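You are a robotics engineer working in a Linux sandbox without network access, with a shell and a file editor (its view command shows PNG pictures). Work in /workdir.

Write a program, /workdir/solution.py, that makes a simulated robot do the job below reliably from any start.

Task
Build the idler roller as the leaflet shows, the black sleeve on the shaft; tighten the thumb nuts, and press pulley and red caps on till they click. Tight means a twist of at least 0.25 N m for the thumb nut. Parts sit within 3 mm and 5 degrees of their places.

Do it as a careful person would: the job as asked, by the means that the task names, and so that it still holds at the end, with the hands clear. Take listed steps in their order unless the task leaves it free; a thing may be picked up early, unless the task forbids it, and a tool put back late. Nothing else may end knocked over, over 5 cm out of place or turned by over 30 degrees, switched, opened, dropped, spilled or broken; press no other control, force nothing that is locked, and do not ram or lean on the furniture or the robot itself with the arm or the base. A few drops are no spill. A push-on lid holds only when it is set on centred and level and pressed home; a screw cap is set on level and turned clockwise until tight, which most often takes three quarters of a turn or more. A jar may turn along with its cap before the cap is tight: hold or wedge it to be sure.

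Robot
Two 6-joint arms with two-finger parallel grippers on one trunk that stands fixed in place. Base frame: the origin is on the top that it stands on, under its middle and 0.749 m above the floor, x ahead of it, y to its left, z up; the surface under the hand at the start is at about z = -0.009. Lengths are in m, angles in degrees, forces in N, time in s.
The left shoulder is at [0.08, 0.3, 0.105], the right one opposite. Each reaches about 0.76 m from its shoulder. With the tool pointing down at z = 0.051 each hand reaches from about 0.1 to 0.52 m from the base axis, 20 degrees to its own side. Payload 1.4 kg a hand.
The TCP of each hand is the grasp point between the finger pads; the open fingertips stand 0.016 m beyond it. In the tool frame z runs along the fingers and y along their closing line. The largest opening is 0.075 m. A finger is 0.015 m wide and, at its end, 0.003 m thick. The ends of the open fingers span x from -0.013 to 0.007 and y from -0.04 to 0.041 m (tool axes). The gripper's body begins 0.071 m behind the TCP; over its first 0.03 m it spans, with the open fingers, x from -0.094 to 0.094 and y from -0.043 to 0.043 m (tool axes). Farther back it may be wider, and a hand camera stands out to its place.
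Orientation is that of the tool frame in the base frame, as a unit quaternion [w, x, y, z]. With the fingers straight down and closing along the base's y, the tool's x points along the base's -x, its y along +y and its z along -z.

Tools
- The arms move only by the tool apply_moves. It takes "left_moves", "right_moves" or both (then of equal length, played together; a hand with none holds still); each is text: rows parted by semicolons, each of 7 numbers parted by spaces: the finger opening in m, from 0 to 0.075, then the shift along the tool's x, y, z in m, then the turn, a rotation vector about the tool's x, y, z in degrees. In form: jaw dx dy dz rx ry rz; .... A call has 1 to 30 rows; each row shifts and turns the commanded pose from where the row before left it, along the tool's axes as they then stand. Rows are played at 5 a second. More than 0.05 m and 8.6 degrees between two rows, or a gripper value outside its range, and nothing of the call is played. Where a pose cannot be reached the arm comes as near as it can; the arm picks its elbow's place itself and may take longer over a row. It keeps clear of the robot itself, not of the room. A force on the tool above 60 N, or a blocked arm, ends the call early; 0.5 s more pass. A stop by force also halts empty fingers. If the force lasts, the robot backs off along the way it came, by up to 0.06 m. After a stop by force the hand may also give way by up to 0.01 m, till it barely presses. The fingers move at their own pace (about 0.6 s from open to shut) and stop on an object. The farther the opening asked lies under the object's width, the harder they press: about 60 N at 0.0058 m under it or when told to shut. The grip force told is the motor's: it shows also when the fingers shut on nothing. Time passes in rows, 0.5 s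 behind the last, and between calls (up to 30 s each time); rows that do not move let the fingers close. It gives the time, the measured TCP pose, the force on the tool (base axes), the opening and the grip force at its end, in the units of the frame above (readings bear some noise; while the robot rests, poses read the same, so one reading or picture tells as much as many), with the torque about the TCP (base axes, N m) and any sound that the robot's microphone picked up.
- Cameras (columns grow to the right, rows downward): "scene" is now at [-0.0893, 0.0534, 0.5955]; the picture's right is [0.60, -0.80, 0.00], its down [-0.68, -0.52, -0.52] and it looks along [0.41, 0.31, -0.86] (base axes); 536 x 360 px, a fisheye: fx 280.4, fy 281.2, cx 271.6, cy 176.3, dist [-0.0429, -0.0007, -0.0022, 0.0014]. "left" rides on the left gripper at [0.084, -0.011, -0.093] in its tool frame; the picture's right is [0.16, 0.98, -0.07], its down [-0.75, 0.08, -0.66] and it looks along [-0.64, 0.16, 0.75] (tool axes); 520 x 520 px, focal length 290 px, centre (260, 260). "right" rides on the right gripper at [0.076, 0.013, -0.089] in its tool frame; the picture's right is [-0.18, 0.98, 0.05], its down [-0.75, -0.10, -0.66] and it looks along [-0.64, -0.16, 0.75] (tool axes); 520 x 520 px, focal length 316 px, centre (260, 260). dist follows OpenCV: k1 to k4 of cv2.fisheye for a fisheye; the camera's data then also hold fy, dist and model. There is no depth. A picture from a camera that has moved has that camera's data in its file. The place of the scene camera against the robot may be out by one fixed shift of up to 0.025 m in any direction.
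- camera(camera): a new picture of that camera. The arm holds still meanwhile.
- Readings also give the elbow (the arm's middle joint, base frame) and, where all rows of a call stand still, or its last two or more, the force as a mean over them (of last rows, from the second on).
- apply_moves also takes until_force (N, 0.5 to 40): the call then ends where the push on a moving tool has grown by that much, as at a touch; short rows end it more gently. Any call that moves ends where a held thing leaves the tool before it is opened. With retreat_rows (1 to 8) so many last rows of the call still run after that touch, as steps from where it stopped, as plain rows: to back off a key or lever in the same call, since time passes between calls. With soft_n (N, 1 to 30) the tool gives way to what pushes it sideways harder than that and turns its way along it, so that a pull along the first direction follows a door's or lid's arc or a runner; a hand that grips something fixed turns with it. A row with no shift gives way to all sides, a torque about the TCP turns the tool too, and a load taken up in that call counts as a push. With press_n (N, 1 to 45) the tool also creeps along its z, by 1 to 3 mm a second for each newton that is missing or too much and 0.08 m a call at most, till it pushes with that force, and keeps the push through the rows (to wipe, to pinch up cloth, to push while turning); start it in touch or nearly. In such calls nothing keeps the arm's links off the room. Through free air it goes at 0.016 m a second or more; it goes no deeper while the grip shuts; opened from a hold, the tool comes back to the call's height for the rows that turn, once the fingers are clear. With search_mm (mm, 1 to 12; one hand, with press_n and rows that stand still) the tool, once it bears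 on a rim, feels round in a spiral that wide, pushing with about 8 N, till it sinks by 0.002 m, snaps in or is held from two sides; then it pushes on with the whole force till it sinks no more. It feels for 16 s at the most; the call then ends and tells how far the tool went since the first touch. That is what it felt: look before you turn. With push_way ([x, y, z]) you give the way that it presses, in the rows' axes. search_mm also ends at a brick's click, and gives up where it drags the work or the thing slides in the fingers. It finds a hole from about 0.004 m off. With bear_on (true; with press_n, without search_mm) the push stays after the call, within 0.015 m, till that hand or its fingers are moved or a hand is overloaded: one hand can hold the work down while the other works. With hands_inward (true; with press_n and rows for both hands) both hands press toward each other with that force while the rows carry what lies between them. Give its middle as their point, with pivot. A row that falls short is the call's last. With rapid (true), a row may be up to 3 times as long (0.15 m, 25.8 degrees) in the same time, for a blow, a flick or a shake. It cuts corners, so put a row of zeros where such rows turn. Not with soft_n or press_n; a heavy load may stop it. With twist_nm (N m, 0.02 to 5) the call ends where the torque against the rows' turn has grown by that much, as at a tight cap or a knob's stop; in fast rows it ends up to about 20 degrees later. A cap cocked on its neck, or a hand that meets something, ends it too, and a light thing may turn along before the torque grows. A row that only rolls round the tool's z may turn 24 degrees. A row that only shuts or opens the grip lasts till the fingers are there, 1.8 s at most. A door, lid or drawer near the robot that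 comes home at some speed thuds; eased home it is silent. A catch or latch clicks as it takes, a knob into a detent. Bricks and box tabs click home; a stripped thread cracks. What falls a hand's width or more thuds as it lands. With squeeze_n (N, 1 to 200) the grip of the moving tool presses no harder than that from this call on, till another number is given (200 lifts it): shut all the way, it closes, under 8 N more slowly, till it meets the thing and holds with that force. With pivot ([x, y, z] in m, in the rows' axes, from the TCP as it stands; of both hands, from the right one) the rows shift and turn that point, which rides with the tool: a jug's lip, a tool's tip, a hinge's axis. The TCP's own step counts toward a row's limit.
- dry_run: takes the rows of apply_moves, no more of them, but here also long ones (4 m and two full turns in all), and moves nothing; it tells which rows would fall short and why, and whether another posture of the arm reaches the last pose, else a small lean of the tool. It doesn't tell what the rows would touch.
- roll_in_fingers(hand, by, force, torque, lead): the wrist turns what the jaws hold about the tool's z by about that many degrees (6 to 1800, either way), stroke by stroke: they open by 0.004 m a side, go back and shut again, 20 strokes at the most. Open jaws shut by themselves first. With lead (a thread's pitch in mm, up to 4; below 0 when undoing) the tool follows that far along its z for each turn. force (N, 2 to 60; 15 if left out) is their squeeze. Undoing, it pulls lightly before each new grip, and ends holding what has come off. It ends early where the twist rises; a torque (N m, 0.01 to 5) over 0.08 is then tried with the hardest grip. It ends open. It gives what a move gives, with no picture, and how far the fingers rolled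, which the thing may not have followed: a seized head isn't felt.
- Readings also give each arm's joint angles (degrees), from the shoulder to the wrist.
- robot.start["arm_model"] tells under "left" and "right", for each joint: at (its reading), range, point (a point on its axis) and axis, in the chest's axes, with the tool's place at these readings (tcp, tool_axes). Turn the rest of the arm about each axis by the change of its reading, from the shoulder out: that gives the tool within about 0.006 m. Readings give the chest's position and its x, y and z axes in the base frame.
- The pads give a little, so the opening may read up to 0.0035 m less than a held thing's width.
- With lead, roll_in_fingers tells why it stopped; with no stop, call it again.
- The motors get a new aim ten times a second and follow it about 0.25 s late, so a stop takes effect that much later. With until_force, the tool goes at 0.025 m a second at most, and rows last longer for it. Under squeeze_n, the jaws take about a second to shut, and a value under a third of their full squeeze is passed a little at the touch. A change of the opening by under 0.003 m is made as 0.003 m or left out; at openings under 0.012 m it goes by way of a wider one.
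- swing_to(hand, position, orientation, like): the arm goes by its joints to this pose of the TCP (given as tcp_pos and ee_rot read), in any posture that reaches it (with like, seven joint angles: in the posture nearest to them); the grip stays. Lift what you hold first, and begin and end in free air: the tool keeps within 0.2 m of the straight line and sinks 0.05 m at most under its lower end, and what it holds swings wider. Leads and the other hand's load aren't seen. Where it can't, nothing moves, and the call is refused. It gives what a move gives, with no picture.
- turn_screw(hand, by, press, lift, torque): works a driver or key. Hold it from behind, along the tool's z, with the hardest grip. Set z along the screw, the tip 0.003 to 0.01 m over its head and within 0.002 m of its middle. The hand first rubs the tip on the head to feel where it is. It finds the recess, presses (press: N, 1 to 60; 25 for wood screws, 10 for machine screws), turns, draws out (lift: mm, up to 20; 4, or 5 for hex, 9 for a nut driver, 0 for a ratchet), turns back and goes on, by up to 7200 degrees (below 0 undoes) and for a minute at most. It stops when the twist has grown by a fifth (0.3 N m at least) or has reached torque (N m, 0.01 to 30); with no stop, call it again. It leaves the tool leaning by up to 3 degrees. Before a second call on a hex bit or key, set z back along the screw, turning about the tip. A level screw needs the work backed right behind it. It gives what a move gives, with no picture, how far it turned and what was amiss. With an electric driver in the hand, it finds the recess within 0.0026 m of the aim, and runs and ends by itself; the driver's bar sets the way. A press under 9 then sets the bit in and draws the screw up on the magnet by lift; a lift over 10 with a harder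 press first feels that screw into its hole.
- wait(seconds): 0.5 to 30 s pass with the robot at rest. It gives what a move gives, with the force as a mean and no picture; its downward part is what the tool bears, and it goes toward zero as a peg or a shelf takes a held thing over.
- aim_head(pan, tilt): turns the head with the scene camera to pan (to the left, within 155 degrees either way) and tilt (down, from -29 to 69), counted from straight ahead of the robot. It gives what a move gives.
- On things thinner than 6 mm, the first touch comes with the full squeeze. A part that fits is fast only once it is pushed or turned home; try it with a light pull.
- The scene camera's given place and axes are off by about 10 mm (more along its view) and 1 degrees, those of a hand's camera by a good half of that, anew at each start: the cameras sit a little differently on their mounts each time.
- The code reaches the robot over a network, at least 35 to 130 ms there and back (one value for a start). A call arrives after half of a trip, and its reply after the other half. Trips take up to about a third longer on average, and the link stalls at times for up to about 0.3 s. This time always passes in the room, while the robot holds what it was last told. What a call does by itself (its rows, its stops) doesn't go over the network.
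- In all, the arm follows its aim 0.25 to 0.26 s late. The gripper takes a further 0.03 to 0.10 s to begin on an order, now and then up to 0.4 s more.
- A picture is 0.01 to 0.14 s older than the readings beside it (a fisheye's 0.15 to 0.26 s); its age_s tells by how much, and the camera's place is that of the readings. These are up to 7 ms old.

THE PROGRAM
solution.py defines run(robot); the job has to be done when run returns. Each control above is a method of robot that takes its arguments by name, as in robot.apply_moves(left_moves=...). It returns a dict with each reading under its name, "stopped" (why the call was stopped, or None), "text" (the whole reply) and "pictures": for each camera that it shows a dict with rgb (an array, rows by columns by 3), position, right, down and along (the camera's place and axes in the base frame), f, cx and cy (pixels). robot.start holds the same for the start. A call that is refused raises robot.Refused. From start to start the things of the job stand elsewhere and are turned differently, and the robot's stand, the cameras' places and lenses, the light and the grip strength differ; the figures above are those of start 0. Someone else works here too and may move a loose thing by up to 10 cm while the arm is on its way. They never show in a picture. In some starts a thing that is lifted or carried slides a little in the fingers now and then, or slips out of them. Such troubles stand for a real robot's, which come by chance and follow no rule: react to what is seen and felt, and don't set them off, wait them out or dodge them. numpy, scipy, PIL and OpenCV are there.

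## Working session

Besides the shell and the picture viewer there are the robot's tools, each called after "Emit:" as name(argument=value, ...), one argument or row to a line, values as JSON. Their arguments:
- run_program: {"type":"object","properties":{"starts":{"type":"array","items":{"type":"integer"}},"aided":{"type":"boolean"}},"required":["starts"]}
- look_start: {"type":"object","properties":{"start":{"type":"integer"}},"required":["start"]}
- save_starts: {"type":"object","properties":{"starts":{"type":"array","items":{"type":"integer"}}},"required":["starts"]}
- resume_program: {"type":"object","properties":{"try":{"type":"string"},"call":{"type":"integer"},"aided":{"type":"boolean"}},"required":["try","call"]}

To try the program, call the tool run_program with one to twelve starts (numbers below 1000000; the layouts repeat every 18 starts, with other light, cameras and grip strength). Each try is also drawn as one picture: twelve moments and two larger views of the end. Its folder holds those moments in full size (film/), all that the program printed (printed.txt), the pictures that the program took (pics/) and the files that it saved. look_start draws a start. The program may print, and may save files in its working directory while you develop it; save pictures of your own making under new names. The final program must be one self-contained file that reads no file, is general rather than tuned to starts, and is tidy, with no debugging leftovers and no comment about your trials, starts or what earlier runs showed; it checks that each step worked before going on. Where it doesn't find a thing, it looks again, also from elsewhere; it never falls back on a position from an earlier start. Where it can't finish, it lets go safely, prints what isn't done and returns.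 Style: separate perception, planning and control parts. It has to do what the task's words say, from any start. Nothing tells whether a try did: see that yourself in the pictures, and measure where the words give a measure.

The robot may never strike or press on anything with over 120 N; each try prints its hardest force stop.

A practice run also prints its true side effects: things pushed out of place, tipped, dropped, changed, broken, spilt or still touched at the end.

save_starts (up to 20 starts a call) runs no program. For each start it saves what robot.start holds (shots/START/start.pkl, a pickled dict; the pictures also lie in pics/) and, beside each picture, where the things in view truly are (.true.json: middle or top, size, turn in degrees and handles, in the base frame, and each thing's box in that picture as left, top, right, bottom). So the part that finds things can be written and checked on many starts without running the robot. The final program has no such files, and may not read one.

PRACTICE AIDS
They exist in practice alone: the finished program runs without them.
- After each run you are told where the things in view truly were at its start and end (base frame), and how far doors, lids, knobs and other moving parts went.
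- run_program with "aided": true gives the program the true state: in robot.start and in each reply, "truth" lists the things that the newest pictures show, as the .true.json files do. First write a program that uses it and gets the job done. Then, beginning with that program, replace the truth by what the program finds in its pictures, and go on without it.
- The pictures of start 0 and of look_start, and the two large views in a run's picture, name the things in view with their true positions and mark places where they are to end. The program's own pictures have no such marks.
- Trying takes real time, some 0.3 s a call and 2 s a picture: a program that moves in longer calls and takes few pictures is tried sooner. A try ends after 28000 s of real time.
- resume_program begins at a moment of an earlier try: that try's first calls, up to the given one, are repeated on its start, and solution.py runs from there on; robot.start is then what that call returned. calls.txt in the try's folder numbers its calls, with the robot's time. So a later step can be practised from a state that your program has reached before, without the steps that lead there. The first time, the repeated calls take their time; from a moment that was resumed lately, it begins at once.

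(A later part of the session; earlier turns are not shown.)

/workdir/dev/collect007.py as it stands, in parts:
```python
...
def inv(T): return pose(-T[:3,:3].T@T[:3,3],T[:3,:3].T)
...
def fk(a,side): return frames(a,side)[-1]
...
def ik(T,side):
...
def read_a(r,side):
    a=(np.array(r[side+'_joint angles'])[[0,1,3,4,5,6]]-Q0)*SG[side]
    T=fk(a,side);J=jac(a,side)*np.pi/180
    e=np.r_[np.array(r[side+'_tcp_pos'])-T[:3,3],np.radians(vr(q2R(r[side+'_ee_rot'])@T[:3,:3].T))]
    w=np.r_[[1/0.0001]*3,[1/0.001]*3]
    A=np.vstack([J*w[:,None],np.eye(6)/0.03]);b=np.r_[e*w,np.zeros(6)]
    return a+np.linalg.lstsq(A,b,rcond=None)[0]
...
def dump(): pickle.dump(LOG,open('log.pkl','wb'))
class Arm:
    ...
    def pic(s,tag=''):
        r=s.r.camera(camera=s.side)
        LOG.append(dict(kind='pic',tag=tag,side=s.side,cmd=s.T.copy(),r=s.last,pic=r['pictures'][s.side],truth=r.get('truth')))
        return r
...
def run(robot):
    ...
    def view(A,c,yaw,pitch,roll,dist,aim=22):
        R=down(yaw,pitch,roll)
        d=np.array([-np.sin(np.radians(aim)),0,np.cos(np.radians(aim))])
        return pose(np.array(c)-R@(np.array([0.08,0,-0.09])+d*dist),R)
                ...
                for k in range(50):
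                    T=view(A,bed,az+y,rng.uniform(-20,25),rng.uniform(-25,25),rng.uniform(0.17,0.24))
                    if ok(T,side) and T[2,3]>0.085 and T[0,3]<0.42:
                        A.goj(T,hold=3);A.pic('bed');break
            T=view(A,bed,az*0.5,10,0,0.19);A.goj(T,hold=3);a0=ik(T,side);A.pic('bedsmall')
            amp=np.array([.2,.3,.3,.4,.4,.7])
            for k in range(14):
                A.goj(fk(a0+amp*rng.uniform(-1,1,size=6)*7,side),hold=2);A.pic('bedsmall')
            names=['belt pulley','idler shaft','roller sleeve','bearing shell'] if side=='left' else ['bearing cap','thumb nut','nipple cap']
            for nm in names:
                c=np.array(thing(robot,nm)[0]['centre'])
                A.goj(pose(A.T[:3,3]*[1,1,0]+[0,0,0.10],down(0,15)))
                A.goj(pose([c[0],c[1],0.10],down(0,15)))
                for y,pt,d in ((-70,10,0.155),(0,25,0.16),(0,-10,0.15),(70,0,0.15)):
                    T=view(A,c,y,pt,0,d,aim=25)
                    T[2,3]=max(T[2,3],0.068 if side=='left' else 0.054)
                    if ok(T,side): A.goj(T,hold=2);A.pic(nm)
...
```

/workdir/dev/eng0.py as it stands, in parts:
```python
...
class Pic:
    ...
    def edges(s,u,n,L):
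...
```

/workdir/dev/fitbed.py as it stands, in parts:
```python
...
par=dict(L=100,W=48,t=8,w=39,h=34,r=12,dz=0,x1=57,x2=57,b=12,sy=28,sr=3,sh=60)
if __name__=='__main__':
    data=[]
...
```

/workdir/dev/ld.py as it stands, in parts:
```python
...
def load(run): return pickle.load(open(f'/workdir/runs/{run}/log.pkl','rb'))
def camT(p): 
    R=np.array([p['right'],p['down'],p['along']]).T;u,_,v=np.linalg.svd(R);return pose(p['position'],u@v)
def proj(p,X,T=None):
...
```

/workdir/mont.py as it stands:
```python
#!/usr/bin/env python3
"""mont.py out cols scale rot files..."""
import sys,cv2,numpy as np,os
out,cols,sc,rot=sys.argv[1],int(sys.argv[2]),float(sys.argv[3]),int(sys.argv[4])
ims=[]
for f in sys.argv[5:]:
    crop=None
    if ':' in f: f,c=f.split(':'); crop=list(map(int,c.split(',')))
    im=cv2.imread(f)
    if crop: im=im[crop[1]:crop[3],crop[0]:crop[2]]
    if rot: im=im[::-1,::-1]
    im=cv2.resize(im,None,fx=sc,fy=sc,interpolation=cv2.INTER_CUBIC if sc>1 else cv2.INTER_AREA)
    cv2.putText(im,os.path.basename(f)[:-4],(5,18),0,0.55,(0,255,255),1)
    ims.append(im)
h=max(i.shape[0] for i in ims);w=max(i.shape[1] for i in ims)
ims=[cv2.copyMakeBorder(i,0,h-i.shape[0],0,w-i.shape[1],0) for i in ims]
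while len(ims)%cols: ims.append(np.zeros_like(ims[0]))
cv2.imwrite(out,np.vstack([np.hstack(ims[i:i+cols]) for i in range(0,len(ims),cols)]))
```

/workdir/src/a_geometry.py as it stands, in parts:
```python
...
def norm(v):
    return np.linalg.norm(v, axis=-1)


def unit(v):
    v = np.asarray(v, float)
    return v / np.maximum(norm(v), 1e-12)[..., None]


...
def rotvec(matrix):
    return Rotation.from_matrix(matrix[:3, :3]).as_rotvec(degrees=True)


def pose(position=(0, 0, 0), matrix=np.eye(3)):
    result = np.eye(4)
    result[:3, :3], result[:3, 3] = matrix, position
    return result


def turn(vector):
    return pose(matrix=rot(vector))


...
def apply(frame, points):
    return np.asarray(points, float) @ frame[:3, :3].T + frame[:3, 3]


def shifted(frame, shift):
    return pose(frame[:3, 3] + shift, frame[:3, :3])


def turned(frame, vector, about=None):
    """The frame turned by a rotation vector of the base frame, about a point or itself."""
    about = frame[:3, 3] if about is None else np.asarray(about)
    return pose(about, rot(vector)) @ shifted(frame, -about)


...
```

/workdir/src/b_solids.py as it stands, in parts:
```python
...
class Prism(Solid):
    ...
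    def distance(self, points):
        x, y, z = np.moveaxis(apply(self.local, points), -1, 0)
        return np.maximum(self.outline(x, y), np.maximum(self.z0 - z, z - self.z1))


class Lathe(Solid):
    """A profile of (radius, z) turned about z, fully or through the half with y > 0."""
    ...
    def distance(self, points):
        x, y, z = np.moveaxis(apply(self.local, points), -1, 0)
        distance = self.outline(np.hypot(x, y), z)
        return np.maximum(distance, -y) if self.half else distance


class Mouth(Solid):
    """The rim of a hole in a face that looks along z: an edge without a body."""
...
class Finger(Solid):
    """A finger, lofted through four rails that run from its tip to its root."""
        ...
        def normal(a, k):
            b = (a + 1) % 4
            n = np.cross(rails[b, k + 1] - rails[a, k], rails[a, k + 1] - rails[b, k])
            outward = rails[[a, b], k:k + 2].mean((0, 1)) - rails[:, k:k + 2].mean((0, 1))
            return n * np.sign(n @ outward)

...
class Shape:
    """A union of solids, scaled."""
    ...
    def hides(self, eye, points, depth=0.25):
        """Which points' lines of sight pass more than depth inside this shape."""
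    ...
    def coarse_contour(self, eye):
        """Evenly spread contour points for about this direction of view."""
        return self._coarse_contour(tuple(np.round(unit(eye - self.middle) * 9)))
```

View /workdir/v/a.png

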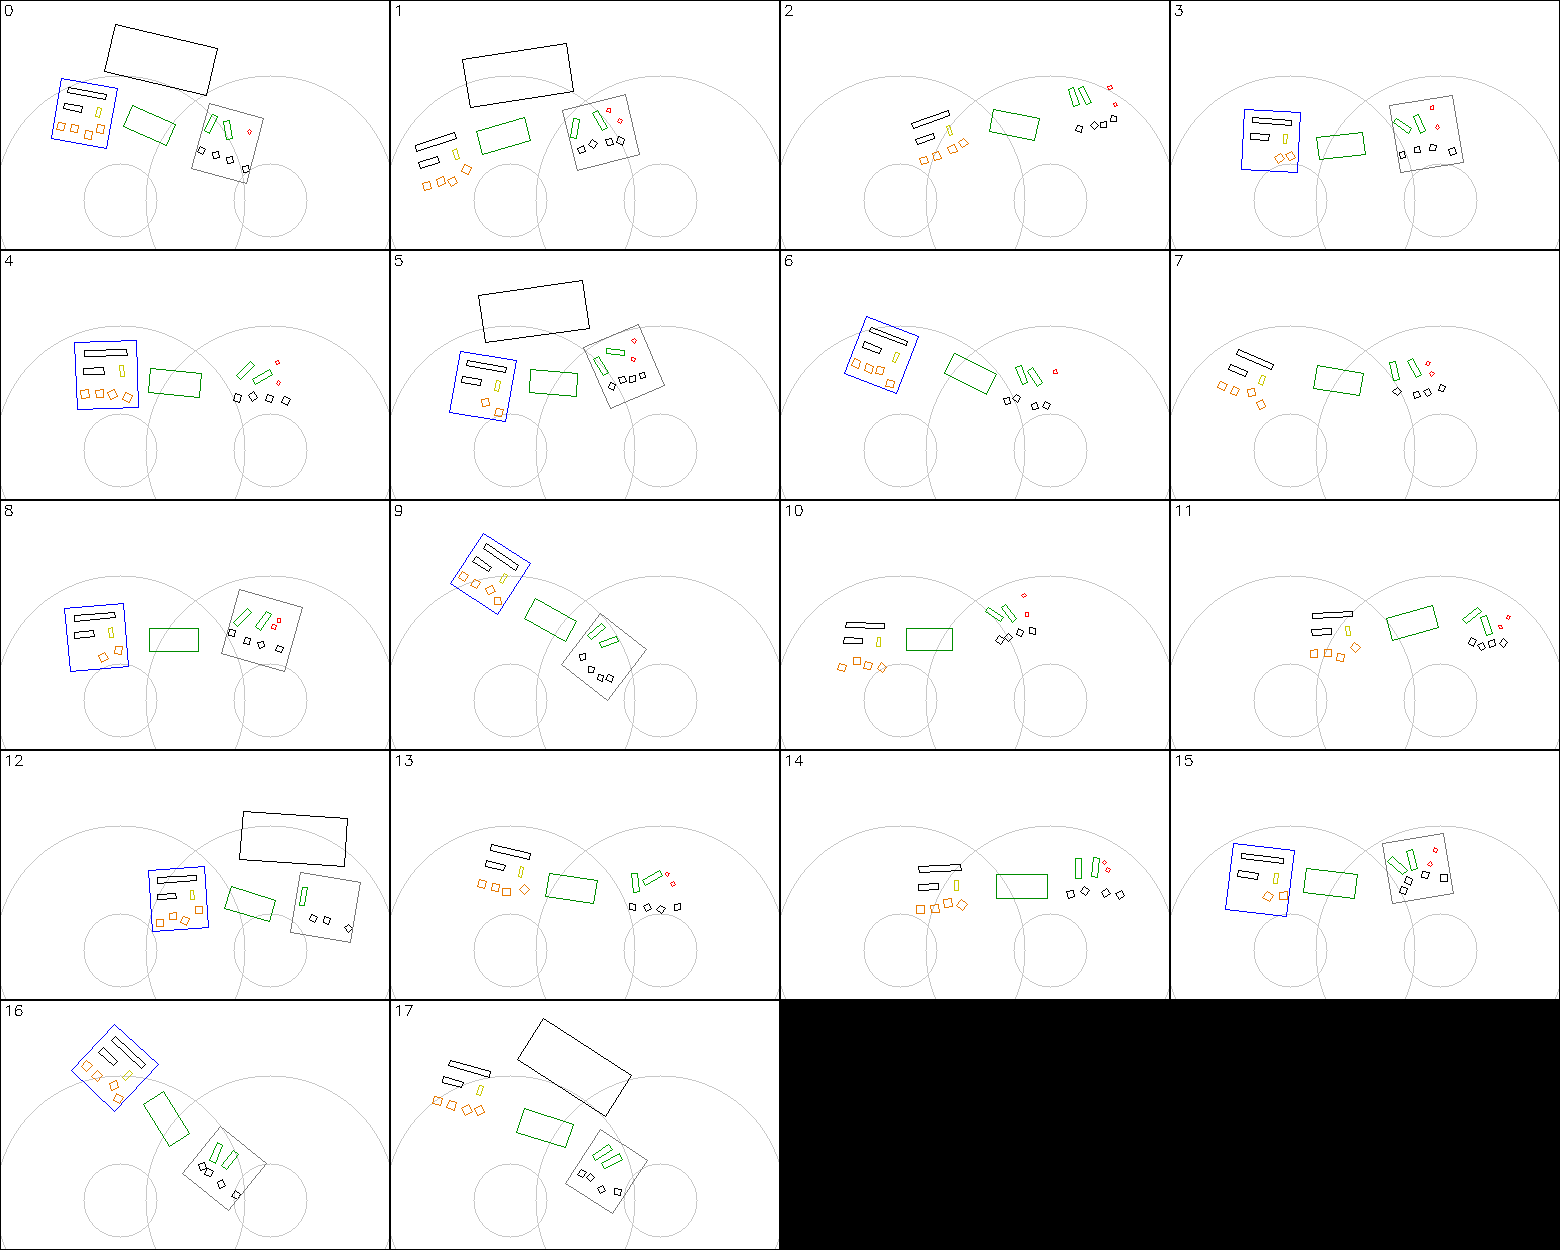

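```bash
cd /workdir; python3 mont.py v/a.png 3 1 0 $(ls runs/006_start4/pics/*scene*.png | tail -3) shots/{1,12,16}/pics/000_scene.png; python3 - <<'E'
import pickle
for s in range(18):
    r=pickle.load(open(f'/workdir/shots/{s}/start.pkl','rb'));print(s,r['head pan, tilt'],r['left_tcp_pos'],r['right_tcp_pos'],[t['yaw'] for t in pickle.load(open('/workdir/dev/layouts.pkl','rb'))[s] if t['name']=='bearing bed'])
E
```

```text
0 [37.1, 58.9] [0.3973, 0.2925, 0.1132] [0.3979, -0.2944, 0.1214] [-113.0]
1 [29.1, 61.7] [0.3967, 0.2932, 0.1124] [0.3974, -0.2929, 0.1212] [106.0]
2 [-0.8, 66.0] [0.3962, 0.2931, 0.1128] [0.1843, -0.5277, 0.1216] [-102.0]
3 [-11.1, 67.0] [0.3971, 0.293, 0.1124] [0.3976, -0.2942, 0.1211] [-83.0]
4 [20.2, 53.1] [0.3981, 0.2919, 0.1104] [0.3968, -0.2939, 0.125] [-95.0]
5 [12.8, 55.5] [0.3979, 0.2931, 0.1137] [0.3986, -0.2953, 0.1212] [-94.0]
6 [4.7, 46.3] [0.3984, 0.2924, 0.1155] [0.3982, -0.2934, 0.1212] [-117.0]
7 [11.3, 58.9] [0.2067, 0.6237, 0.0984] [0.3979, -0.293, 0.1233] [-99.0]
8 [0.5, 68.8] [0.3971, 0.2931, 0.1122] [0.3971, -0.2933, 0.1207] [-90.0]
9 [5.0, 39.3] [0.3987, 0.2939, 0.1144] [0.3063, -0.2937, 0.1229] [-119.0]
10 [9.2, 60.1] [0.1872, 0.6315, 0.1065] [0.3971, -0.2935, 0.1207] [-90.0]
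11 [-24.8, 36.2] [0.398, 0.2931, 0.1126] [0.1687, -0.5338, 0.122] [105.0]
12 [-24.6, 67.4] [0.3966, 0.2937, 0.1126] [0.398, -0.2935, 0.121] [-107.0]
13 [20.6, 68.2] [0.3969, 0.2932, 0.1131] [0.3987, -0.2935, 0.1213] [-99.0]
14 [-22.8, 63.5] [0.3975, 0.2931, 0.1136] [0.1674, -0.5354, 0.122] [-90.0]
15 [18.2, 66.2] [0.3981, 0.2928, 0.1131] [0.3971, -0.2943, 0.1213] [-97.0]
16 [10.0, 42.8] [0.3976, 0.2937, 0.128] [0.3117, -0.2935, 0.1341] [-148.0]
17 [3.0, 45.6] [0.1868, 0.6302, 0.1078] [0.3869, -0.2207, 0.1213] [-108.0]
```

View /workdir/v/a.png

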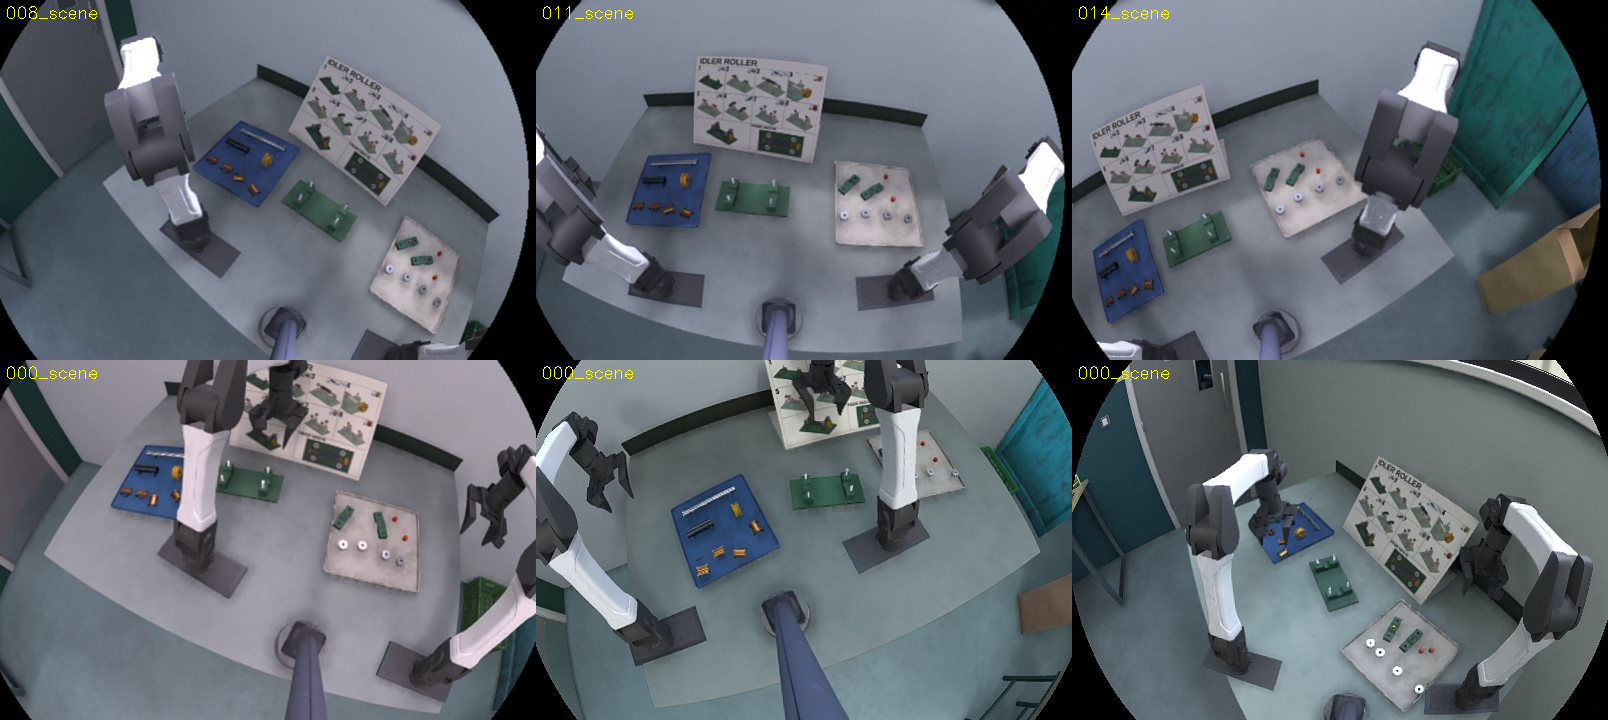

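```bash
cd /workdir; cat > src/d_vision.py <<'E'
# ======================================================================================
# Perception: pictures and the fitting of shapes to their edges
# ======================================================================================

# Bounds of log(red / green) and log(blue / green) in a white-balanced picture.
COLOURS = {
    "green": (-9, -0.27, -0.6, 0.08),
    "blue": (-9, -0.15, 0.25, 9),
    "red": (0.55, 9, -0.6, 0.4),
    "bronze": (0.15, 1.0, -9, -0.2),
    "yellow": (0.0, 0.45, -9, -0.4),
    "grey": (-0.3, 0.2, -0.2, 0.28),
}


def camera_frame(data):
    u, _, v = np.linalg.svd(np.array([data["right"], data["down"], data["along"]]).T)
    return pose(np.array(data["position"]) * 1000, u @ v)


class Picture:
    """A pinhole picture, its camera's pose, and the (shape, pose) pairs that block its view."""

    def __init__(self, rgb, focal, centre, camera, white=(1, 1, 1), blockers=()):
        self.rgb, self.focal, self.centre = rgb, focal, np.array(centre) - 0.5
        self.camera, self.white, self.blockers = camera, np.float32(white), list(blockers)
        self.size = np.array(rgb.shape[1::-1])
        channels = cv2.cvtColor(rgb, cv2.COLOR_RGB2YCrCb) * np.float32([1, 1.5, 1.5])
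        self.features = cv2.GaussianBlur(channels, (0, 0), 0.6)
        self.cache = {}

    @property
    def eye(self):
        return self.camera[:3, 3]

    def project(self, points):
        local = (points - self.eye) @ self.camera[:3, :3]
        return local[..., :2] / np.maximum(local[..., 2:], 1e-3) * self.focal + self.centre

    def on_level(self, pixels, height):
        """Where the pixels' rays meet a level plane; far away for rays that miss it."""
        flat = (np.asarray(pixels, float) - self.centre) / self.focal
        rays = flat @ self.camera[:3, :2].T + self.camera[:3, 2]
        return self.eye + rays * (height - self.eye[2]) / np.minimum(rays[..., 2:], -1e-3)

    def frames(self, points, margin=4):
        pixels = self.project(points)
        return np.all((pixels > margin) & (pixels < self.size - 1 - margin), -1)

    def shows(self, points, blockers=()):
        shown = self.frames(points)
        for shape, frame in [*self.blockers, *blockers]:
            local = inv(frame)
            shown[shown] = ~shape.hides(apply(local, self.eye), apply(local, points[shown]), -0.8)
        return shown

    def sample(self, image, points):
        x, y = np.clip(np.round(self.project(points)), 0, self.size - 1).astype(int).T
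        return image[y, x]

    def colour(self, name):
        if name not in self.cache:
            light = np.log(cv2.GaussianBlur(self.rgb / self.white, (0, 0), 1.0) + 4)
            red, blue = light[..., 0] - light[..., 1], light[..., 2] - light[..., 1]
            a, b, c, d = COLOURS[name]
            self.cache[name] = np.float32((red > a) & (red < b) & (blue > c) & (blue < d))
        return self.cache[name]

    def directions(self, shrink):
        """Edge directions as vectors of the doubled angle, in the shrunk picture."""
        if shrink not in self.cache:
            small = cv2.GaussianBlur(shrunk(self.features, shrink), (0, 0), 0.8)
            gx, gy = (cv2.Sobel(small, cv2.CV_32F, k, 1 - k) / 8 for k in (1, 0))
            xx, yy, xy = (gx * gx).sum(2), (gy * gy).sum(2), (gx * gy).sum(2)
            around = cv2.GaussianBlur(xx + yy, (0, 0), 2.0)
            self.cache[shrink] = np.dstack([xx - yy, 2 * xy]) / (xx + yy + 5 + 0.2 * around)[..., None]
        return self.cache[shrink]

    def edges_across(self, pixels, normals, reach):
        """Offsets and strengths of the edges found along each normal."""
        steps = np.arange(-reach - 1.5, reach + 1.6, 0.5)
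        profile = 0
        for aside in (-1.5, 0, 1.5):
            starts = pixels + aside * normals[:, ::-1] * [-1, 1]
            grid = np.float32(starts[:, None] + steps[:, None] * normals[:, None])
            profile = profile + cv2.remap(self.features, grid, None, cv2.INTER_CUBIC,
                                          borderMode=cv2.BORDER_REPLICATE) / 3
        slope = norm(profile[:, 2:] - profile[:, :-2])
        a, b, c = slope[:, :-2], slope[:, 1:-1], slope[:, 2:]
        peak = (b > a) & (b >= c)
        return steps[2:-2] + 0.25 * peak * (a - c) / np.minimum(a - 2 * b + c, -1e-6), b * peak

    def contour(self, shape, frame, blockers=()):
        """Indices of the shape's contour points that show, and their share of all."""
        index = shape.contour(apply(inv(frame), self.eye))
        shown = index[self.shows(apply(frame, shape.points[index]), blockers)]
        return shown, shape.lengths[shown].sum() / max(shape.lengths[index].sum(), 1e-9)

    def trace(self, shape, index, frame):
        """Base-frame places, pixels and picture normals of contour points."""
        points = apply(frame, shape.points[index])
        pixels = self.project(points)
        along = unit(self.project(points + 0.1 * shape.tangents[index] @ frame[:3, :3].T) - pixels)
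        return points, pixels, along[:, ::-1] * [1, -1]

    def sensitivity(self, points, normals):
        """Pixels along each normal for a millimetre of each point's shift."""
        local = (points - self.eye) @ self.camera[:3, :3]
        depth = -np.sum(normals * local[:, :2], 1) / local[:, 2]
        return np.c_[normals, depth] * self.focal / local[:, 2:] @ self.camera[:3, :3].T


def shrunk(image, shrink):
    return cv2.resize(image, None, fx=1 / shrink, fy=1 / shrink, interpolation=cv2.INTER_AREA)


def spread(shift, tilt, axes=np.eye(3)):
    """Covariance of a pose from its deviations along and about the given axes."""
    sigmas = np.r_[np.broadcast_to(shift, 3), np.broadcast_to(tilt, 3)]
    both = np.kron(np.eye(2), axes[:3, :3])
    return both @ np.diag(sigmas**2.0) @ both.T


def difference(a, b):
    return np.r_[a[:3, 3] - b[:3, 3], rotvec(a @ inv(b))]


def moved(frame, change):
    return shifted(turned(frame, change[3:]), change[:3])


@dataclass
class Fit:
    pose: np.ndarray
    covariance: np.ndarray
    support: float = 0.0    # share of the visible contour that lies on edges
    shown: float = 0.0      # share of the contour that is visible


def match_edges(offsets, strengths, width):
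    """Each point's mean offset to the edges near it, and how sure that is."""
    weights = (strengths**2 / (strengths**2 + 16) * np.sqrt(np.minimum(strengths, 40) / 10)
               * np.exp(-0.5 * (offsets / width)**2))
    total = weights.sum(1)
    return (weights * offsets).sum(1) / (total + 1e-9), total / (total + 0.08)


def refine(picture, shape, start, prior, covariance, blockers=(), widths=(3, 2, 1.3, 0.9, 0.7)):
    """The pose near start at which the shape's contour lies on the picture's edges."""
    frame, stiffness = start, np.linalg.inv(covariance)
    for stage, width in enumerate(widths):
        if stage % 2 == 0:
            index, shown = picture.contour(shape, frame, blockers)
        if len(index) < 10:
            return Fit(prior, covariance)
        _, origins, across = picture.trace(shape, index, frame)
        offsets, strengths = picture.edges_across(origins, across, np.ceil(2.5 * width + 1))
        for _ in range(4):
            points, pixels, normals = picture.trace(shape, index, frame)
            gone = np.sum((pixels - origins) * across, 1)
            misses, sure = match_edges(offsets - gone[:, None], strengths, width)
            slopes = picture.sensitivity(points, normals)
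            slopes = np.c_[slopes, np.radians(np.cross(points - frame[:3, 3], slopes))]
            weighted = slopes.T * sure * shape.weights[index] / (2 * width)**2
            information = weighted @ slopes + stiffness
            frame = moved(frame, np.linalg.solve(
                information, weighted @ misses + stiffness @ difference(prior, frame)))
    support = np.average(sure, weights=shape.weights[index])
    return Fit(frame, np.linalg.inv(information), support, shown)


def slide(picture, kind, frame, reach, shrink, index=None):
    """Best match within reach (shrunk pixels) of the pose: its score and its shift in pixels."""
    key = (shrink, kind.colour, reach)
    if key not in picture.cache:
        layers = [*np.moveaxis(picture.directions(shrink), 2, 0),
                  shrunk(picture.colour(kind.colour), shrink)]
        picture.cache[key] = [sliding_window_view(np.pad(layer, 2 * reach + 1), (2 * reach + 1,) * 2)
                              for layer in layers]
    cosines, sines, colour = picture.cache[key]

    def windows(layer, pixels):
        cells = np.round((pixels + 0.5) / shrink + reach + 0.5)
        x, y = np.clip(cells, 0, np.array(layer.shape[1::-1]) - 1).astype(int).T
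        return layer[y, x].reshape(len(x), -1)

    if index is None:
        index = kind.shape.coarse_contour(apply(inv(frame), picture.eye))
    _, pixels, normals = picture.trace(kind.shape, index, frame)
    a, b = np.float32(normals.T)
    scores = (a * a - b * b) @ windows(cosines, pixels) + 2 * a * b @ windows(sines, pixels)
    scores = scores / len(index) + 0.5 * windows(colour, picture.project(apply(frame, kind.core))).mean(0)
    row, column = divmod(scores.argmax(), 2 * reach + 1)
    return scores.max(), (np.array([column, row]) - reach) * shrink


def track(picture, kind, prior, covariance, reach, blockers=()):
    """Finds a thing again within about reach (mm) of where it is believed to be."""
    index, _ = picture.contour(kind.shape, prior, blockers)
    if len(index) < 10:
        return Fit(prior, covariance)
    size = apply(inv(picture.camera) @ prior, kind.shape.points[index].mean(0))[2] / picture.focal
    shrink = 1 if reach < 16 * size else 2
    _, shift = slide(picture, kind, prior, int(reach / size / shrink) + 1, shrink,
                     index[::len(index) // 250 + 1])
    start = shifted(prior, picture.camera[:3, :2] @ shift * size)
    return refine(picture, kind.shape, start, prior, covariance, blockers)


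E
cat > dev/lib.py <<'E'
import glob,pickle,time,sys
def src(*names):
    return ''.join(open(glob.glob(f'/workdir/src/{n}_*.py')[0]).read() for n in names)
def use(names,g):
    for n in names:
        f=glob.glob(f'/workdir/src/{n}_*.py')[0];exec(compile(open(f).read(),f,'exec'),g)
import numpy as np,cv2
np.set_printoptions(precision=2,suppress=True,linewidth=200)
def load(run,name='log.pkl'): return pickle.load(open(f'/workdir/runs/{run}/{name}','rb'))
def grid(ims,cols,out='/workdir/v/a.png'):
    h=max(i.shape[0] for i in ims);w=max(i.shape[1] for i in ims)
    ims=[cv2.copyMakeBorder(np.ascontiguousarray(i),0,h-i.shape[0],0,w-i.shape[1],0) for i in ims]
    while len(ims)%cols: ims.append(np.zeros_like(ims[0]))
    cv2.imwrite(out,np.vstack([np.hstack(ims[i:i+cols]) for i in range(0,len(ims),cols)])[:,:,::-1])
def overlay(pic,items,size=260,text='',flip=True,gamma=.7,pad=1.25,full=False):
    """items: (shape,pose[,blockers])"""
    U=[]
    for it in items:
        i,_=pic.contour(*it);U.append(pic.trace(it[0],i,it[1])[1])
    u=U[0] if len(U) and len(U[0]) and not full else np.array([[0,0],pic.size]);c=(u.min(0)+u.max(0))/2;r=(u.max(0)-u.min(0)).max()/2*(1 if full else pad)+(0 if full else 4);s=size/2/r*(-1 if flip else 1)
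    im=cv2.warpAffine(pic.rgb,np.array([[s,0,size/2-c[0]*s],[0,s,size/2-c[1]*s]]),(size,size),flags=cv2.INTER_CUBIC)
    im=(255*(im/255.)**gamma).astype(np.uint8)
    for u,col in zip(U,[(0,255,0),(255,0,255),(255,255,0),(0,255,255),(255,0,0)]*9):
        for p in ((u-c)*s+size/2): cv2.circle(im,tuple(np.round(p).astype(int).tolist()),0 if abs(s)<2.5 else 1,col,-1)
    cv2.putText(im,text,(3,13),0,.42,(255,255,255),3);cv2.putText(im,text,(3,13),0,.42,(200,0,0))
    return im
E
sed -n '/^def plot/,$p' dev/ld.py >> dev/lib.py
cat > dev/conv007.py <<'E'
# calibrated camera poses for the part views of run 007 -> dev/views.pkl (mm)
exec(open('/workdir/dev/ld.py').read())
data=pickle.load(open('/workdir/dev/bedfits.pkl','rb'));_,fm=pickle.load(open('/workdir/dev/fing.pkl','rb'))
out=[];k=0
for run in ('007_start8','007_start3','007_start13'):
  L=load(run)
  for side in ('left','right'):
    D=[d for d in data if d['run']==run and d['side']==side and d['q']>0.7];mir=1 if side=='left' else -1
    M=pose([0,-.00093*mir,.0007])@inv(fm[k][1]);k+=1
    off=np.mean([ik(d['Tb']@inv(d['T'])@inv(M),side)-d['a'] for d in D],0)
    for e in L:
        if e['kind']=='pic' and e['side']==side:
            a=read_a(e['r'],side);T=fk(a+off,side);C=T@M;C[:3,3]*=1000;T[:3,3]*=1000
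            out.append(dict(run=run,side=side,tag=e['tag'],pic=e['pic'],cam=C,tool=T,truth=e['truth'],sc=D[0]['sc'],a=a,cmd=ik(e['cmd'],side),table=D[0]['Tb'][2,3]*1000))
pickle.dump(out,open('/workdir/dev/views.pkl','wb'));print(len(out),[t for t in out[43]['truth'] if 'shell' in t['name']])
E
python3 dev/conv007.py
```

```text
267 [{'name': 'bearing shell', 'centre': [0.233, 0.471, 0.007], 'size': [0.03, 0.029, 0.015], 'yaw': 95.0, 'tilt': 15, 'foot_top_z': [-0.004, 0.018]}, {'name': 'bearing shell', 'centre': [0.238, 0.415, 0.007], 'size': [0.03, 0.029, 0.015], 'yaw': 95.0, 'tilt': 15, 'foot_top_z': [-0.004, 0.018]}, {'name': 'bearing shell', 'centre': [0.231, 0.367, 0.007], 'size': [0.03, 0.029, 0.015], 'yaw': -153.0, 'tilt': 180, 'foot_top_z': [0.0, 0.015]}, {'name': 'bearing shell', 'centre': [0.259, 0.305, 0.007], 'size': [0.03, 0.029, 0.015], 'yaw': -6.0, 'tilt': 180, 'foot_top_z': [0.0, 0.015]}]
```

```bash
cd /workdir; cat > dev/fitparts.py <<'E'
exec(open('/workdir/dev/lib.py').read());use('abd',globals())
from types import SimpleNamespace as NS
def mirrored(h): return h+[(r,-z) for r,z in h[::-1]]
def shell(p): return [Lathe(mirrored([(p.rb,p.hl),(p.rf-p.c,p.hl),(p.rf,p.hl-p.c),(p.rf,p.fi+p.c),(p.rf-p.c,p.fi),(p.r,p.fi)]),half=True)]
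def pulley(p): return [Lathe(mirrored([(p.rb,p.h-.8),(p.rb+.8,p.h),(p.r-p.c,p.h),(p.r,p.h-p.c),(p.r,p.ri),(p.rg,p.g)]),facets=56)]
def shaft(p): return [Lathe([(0,-p.h),(p.rh-p.c,-p.h),(p.rh,-p.h+p.c),(p.rh,-p.h+p.t-p.c),(p.rh-p.c,-p.h+p.t),(p.r,-p.h+p.t),(p.r,p.h-p.tl),(p.r-p.tr,p.h),(0,p.h)],spacing=3)]
def sleeve(p): return [Lathe(mirrored([(p.rb,p.h),(p.r-p.c,p.h),(p.r,p.h-p.c)]),spacing=2.5)]
def nut(p): return [Lathe([(p.rb,0),(p.r0,0),(p.r0,p.z1),(p.r,p.z2),(p.r,p.h-p.c),(p.r-p.c,p.h),(p.rb,p.h)])]
def red(p): return [Lathe([(0,0),(p.r,0),(p.r,p.z),(p.rt,p.h),(0,p.h)],facets=32)]
def cap(p):
    ao=np.degrees(np.arcsin((p.t-p.zc)/p.ro));ai=np.degrees(np.arcsin((p.z0-p.zc)/p.ri))
    prof=[(p.L,p.z0),(p.L,p.t)]+arc((0,p.zc),p.ro,ao,180-ao,10)+[(-p.L,p.t),(-p.L,p.z0)]+arc((0,p.zc),p.ri,180-ai,ai,12)
    return [Prism(prof,-p.w,p.w,ALONG_X),Lathe([(0,p.ro+p.zc-.1),(p.nr,p.ro+p.zc-.1),(p.nr,p.nh-p.nc),(p.nr-p.nc,p.nh),(0,p.nh)],facets=20)]+[Mouth(p.rh,pose((0,s*p.hy,p.hz))) for s in (1,-1)]
PAR={'bearing shell':(shell,'bronze',dict(rb=7.2,hl=15.2,rf=15,c=.6,fi=12.5,r=11),'hl'),
'belt pulley':(pulley,'yellow',dict(rb=7.1,h=8,r=20,c=.4,ri=6,rg=14,g=2),'r'),
'idler shaft':(shaft,'grey',dict(h=83,rh=11,c=.8,t=5,r=7,tl=1.5,tr=1),'h'),
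'roller sleeve':(sleeve,'grey',dict(rb=7.8,h=40,r=12,c=.6),'h'),
'thumb nut':(nut,'grey',dict(rb=3.4,r0=7.5,z1=10.5,z2=11,r=12.2,h=20,c=.6),'h r'),
'nipple cap':(red,'red',dict(r=7,z=11,rt=5.3,h=13),'r'),
'bearing cap':(cap,'green',dict(L=38.8,z0=.3,t=10,zc=-.5,ro=17.5,ri=11.3,w=11.8,nr=3,nh=25,nc=.8,rh=3.5,hy=28,hz=10),'hy z0')}
def tpose(t,sc):
    n=t['name'];c=np.array(t['centre'])*1000;R=rot(Z*t['yaw'])
    if n=='bearing shell': return pose(c,R@rot(X*t['tilt']))@pose((0,0,7.5*sc),np.array([Y,-Z,-X]).T)
    if t['tilt']==90: return pose(c,R@rot(X*90))
    return pose(c-Z*t['size'][2]*500,R)
def kind(name,par,sc):
    sh=Shape(PAR[name][0](NS(**par)),sc);g=np.random.default_rng(0).uniform(sh.low,sh.high,(3000,3))
    return NS(shape=sh,colour=PAR[name][1],core=g[sh.distance(g)<-.8][:40])
V=[v for v in pickle.load(open('/workdir/dev/views.pkl','rb')) if v['tag'][:3]!='bed']
def fingers(w,mir):
    zs=[15,-12,-51,-63];S=[]
    for sg in (1,-1):
        Yy=lambda y:sg*(np.array(y)+w/2)
        S.append(Finger(np.array([np.c_[[7.8,9.5,11,8],Yy([0,.9,3,4.4]),zs],np.c_[[7.8,8.3,7.6,7.6],Yy([2.5,7,24,24.4]),zs],np.c_[[-4.5,-25.5,-49.5,-78],Yy([1.2,4.5,14,21]),[15,-9,-35,-63]],np.c_[[-4.5,-25.5,-49.5,-78],Yy([0,.5,4,6]),[15,-9,-35,-63]]])))
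    return Shape(S)
FS=fingers(75,1)
for v in V:
    p=v['pic'];v['P']=Picture(p['rgb'],p['f'],(p['cx'],p['cy']),v['cam'],blockers=[(FS,v['tool'])])
    g=np.array([(x,s*39,z) for s in (1,-1) for x in (-10,-5,0,5) for z in range(-40,-5,3)],float);w=v['P'].sample(cv2.blur(p['rgb'].astype(np.float32),(5,5)),apply(v['tool'],g)).mean(0);v['P'].white=np.float32(w/w[1])
if __name__=='__main__':
  ims=[];OUT={}
  for name in (sys.argv[1:] or PAR):
    build,_,par,fixed=PAR[name];free=[k for k in par if k not in fixed.split()];items=[]
    K={sc:kind(name,par,sc) for sc in {v['sc'] for v in V}}
    for v in V:
        for t in v['truth']:
            if t['name']!=name: continue
            T=tpose(t,v['sc']);k=K[v['sc']]
            if norm(T[:3,3]-v['P'].eye)>215 or v['P'].contour(k.shape,T)[1]<.9: continue
            C=spread(4,2)
            Ts=[T]+([T@turn(X*180)] if name=='idler shaft' else [])+([tpose(dict(t,tilt=-15),v['sc'])] if t['tilt']==15 else [])
            f,T=max([(track(v['P'],k,T,C,9),T) for T in Ts],key=lambda x:x[0].support);items.append([v,T,f])
    items=sorted(items,key=lambda i:norm(i[1][:3,3]-i[0]['P'].eye))[:50]
    for width in (1.5,1.2,1,.8,.7,.7):
        H=np.eye(len(free))*8.;b=np.zeros(len(free));K={sc:kind(name,par,sc) for sc in K};s0=Shape(build(NS(**par)))
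        dP=[(Shape(build(NS(**{**par,k:par[k]+1e-5}))).points-s0.points)/1e-5 for k in free]
        for it in items:
            v,T,f=it;P=v['P'];sh=K[v['sc']].shape;C=spread(3,1.5);it[2]=f=refine(P,sh,f.pose,T,C,widths=(2*width,width))
            if f.support<.45: continue
            i,_=P.contour(sh,f.pose);pts,u,n=P.trace(sh,i,f.pose);r,w=match_edges(*P.edges_across(u,n,4),width);w=w*sh.weights[i]
            g=P.sensitivity(pts,n);J=np.c_[g,np.radians(np.cross(pts-f.pose[:3,3],g))];Js=np.array([((d[i]*v['sc']@f.pose[:3,:3].T)*g).sum(1) for d in dP]).T
            Jr=Js-J@np.linalg.solve(J.T@(J*w[:,None])+np.linalg.inv(C)*2,J.T@(Js*w[:,None]));H+=Js.T@(Jr*w[:,None]);b+=Js.T@(w*r)
        d=np.linalg.solve(H,b);par={**par,**{k:par[k]+x for k,x in zip(free,d)}}
        for k in ('c','nc','tr','tl'):
            if k in par: par[k]=max(par[k],.2)
    E=np.array([np.r_[difference(f.pose,T),(f.pose[:3,3]-T[:3,3])@unit(T[:3,3]-v['P'].eye),f.support] for v,T,f in items])
    print(name,len(items),{k:round(float(x),2) for k,x in par.items()},'\n  mean',E.mean(0),'sd',E.std(0),'min',E[:,-1].min().round(2))
    for v,T,f in items[::max(1,len(items)//6)][:6]: ims.append(overlay(v['P'],[(K[v['sc']].shape,f.pose)],220,'%.2f'%f.support))
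    cs=[]
    for v,T,f in items:
        P=v['P'];l=np.log(P.sample(cv2.GaussianBlur(P.rgb/P.white,(0,0),1),apply(f.pose,K[v['sc']].core))+4);cs.append(l[:,[0,2]]-l[:,[1]])
    print('  colour',np.percentile(np.vstack(cs),[3,20,50,80,97],axis=0).T.round(2).tolist())
  grid(ims,6)
E
time python3 dev/fitparts.py
```

```text
bearing shell 50 {'rb': 7.42, 'hl': 15.2, 'rf': 14.83, 'c': 0.75, 'fi': 12.57, 'r': 11.03} 
  mean [-1.31 -1.03 -2.4   0.44  0.09 -0.29  1.36  0.88] sd [2.66 3.73 2.58 0.58 0.82 0.52 3.19 0.04] min 0.76
  colour [[0.03, 0.33, 0.41, 0.5, 0.68], [-1.17, -0.85, -0.53, -0.4, -0.07]]
belt pulley 17 {'rb': 7.34, 'h': 8.13, 'r': 20.0, 'c': 0.2, 'ri': 6.03, 'rg': 15.26, 'g': 1.39} 
  mean [-1.45 -1.89 -1.68  0.76 -0.   -0.5   0.92  0.9 ] sd [2.17 4.16 1.56 0.57 0.1  0.39 2.42 0.03] min 0.85
  colour [[0.18, 0.21, 0.27, 0.35, 0.42], [-2.25, -1.68, -1.15, -0.69, -0.46]]
idler shaft 12 {'h': 83.0, 'rh': 10.37, 'c': 0.73, 't': 4.11, 'r': 6.48, 'tl': 1.03, 'tr': 1.19} 
  mean [ 0.01 -2.83 -2.18 -0.31 -0.04 -0.93  1.49  0.81] sd [2.29 4.26 2.22 1.36 0.18 1.02 3.68 0.05] min 0.74
  colour [[-0.21, -0.01, 0.02, 0.04, 0.07], [-0.08, -0.05, -0.02, 0.02, 0.18]]
roller sleeve 17 {'rb': 7.2, 'h': 40.0, 'r': 11.79, 'c': 0.2} 
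  mean [-0.75 -2.22 -0.68  0.78 -0.03 -0.48 -0.12  0.84] sd [3.14 4.67 2.08 0.65 0.13 0.43 3.24 0.03] min 0.77
  colour [[-0.4, -0.13, -0.06, -0.01, 0.02], [-0.01, 0.02, 0.06, 0.12, 0.41]]
thumb nut 44 {'rb': 3.31, 'r0': 7.32, 'z1': 10.5, 'z2': 11.06, 'r': 12.2, 'h': 20.0, 'c': 0.76} 
  mean [-5.91 -0.46 -0.92 -0.24 -0.2   0.01 -0.32  0.84] sd [1.75 1.81 2.57 0.52 0.49 0.07 2.73 0.04] min 0.71
  colour [[-0.06, -0.01, 0.01, 0.03, 0.06], [-0.05, -0.01, 0.02, 0.05, 0.07]]
nipple cap 22 {'r': 7.0, 'z': 9.88, 'rt': 5.05, 'h': 12.28} 
  mean [-6.7  -1.55 -4.64 -0.23  0.01  0.    1.08  0.93] sd [1.92 1.9  1.65 0.14 0.16 0.05 1.36 0.02] min 0.84
  colour [[0.61, 0.79, 0.86, 0.95, 1.05], [-0.47, -0.38, -0.26, -0.04, -0.01]]
bearing cap 30 {'L': 38.67, 'z0': 0.3, 't': 11.62, 'zc': -0.15, 'ro': 17.4, 'ri': 11.4, 'w': 11.79, 'nr': 2.68, 'nh': 25.11, 'nc': 0.59, 'rh': 3.25, 'hy': 28.0, 'hz': 11.34} 
  mean [-5.79 -1.52 -3.3  -0.72  0.13 -0.07  0.04  0.88] sd [1.72 1.5  2.14 0.43 0.45 0.37 1.98 0.02] min 0.83
  colour [[-0.42, -0.37, -0.33, -0.26, 0.11], [-1.01, -0.18, -0.15, -0.11, -0.03]]
real	0m15.782s
user	0m15.068s
sys	0m0.752s
```

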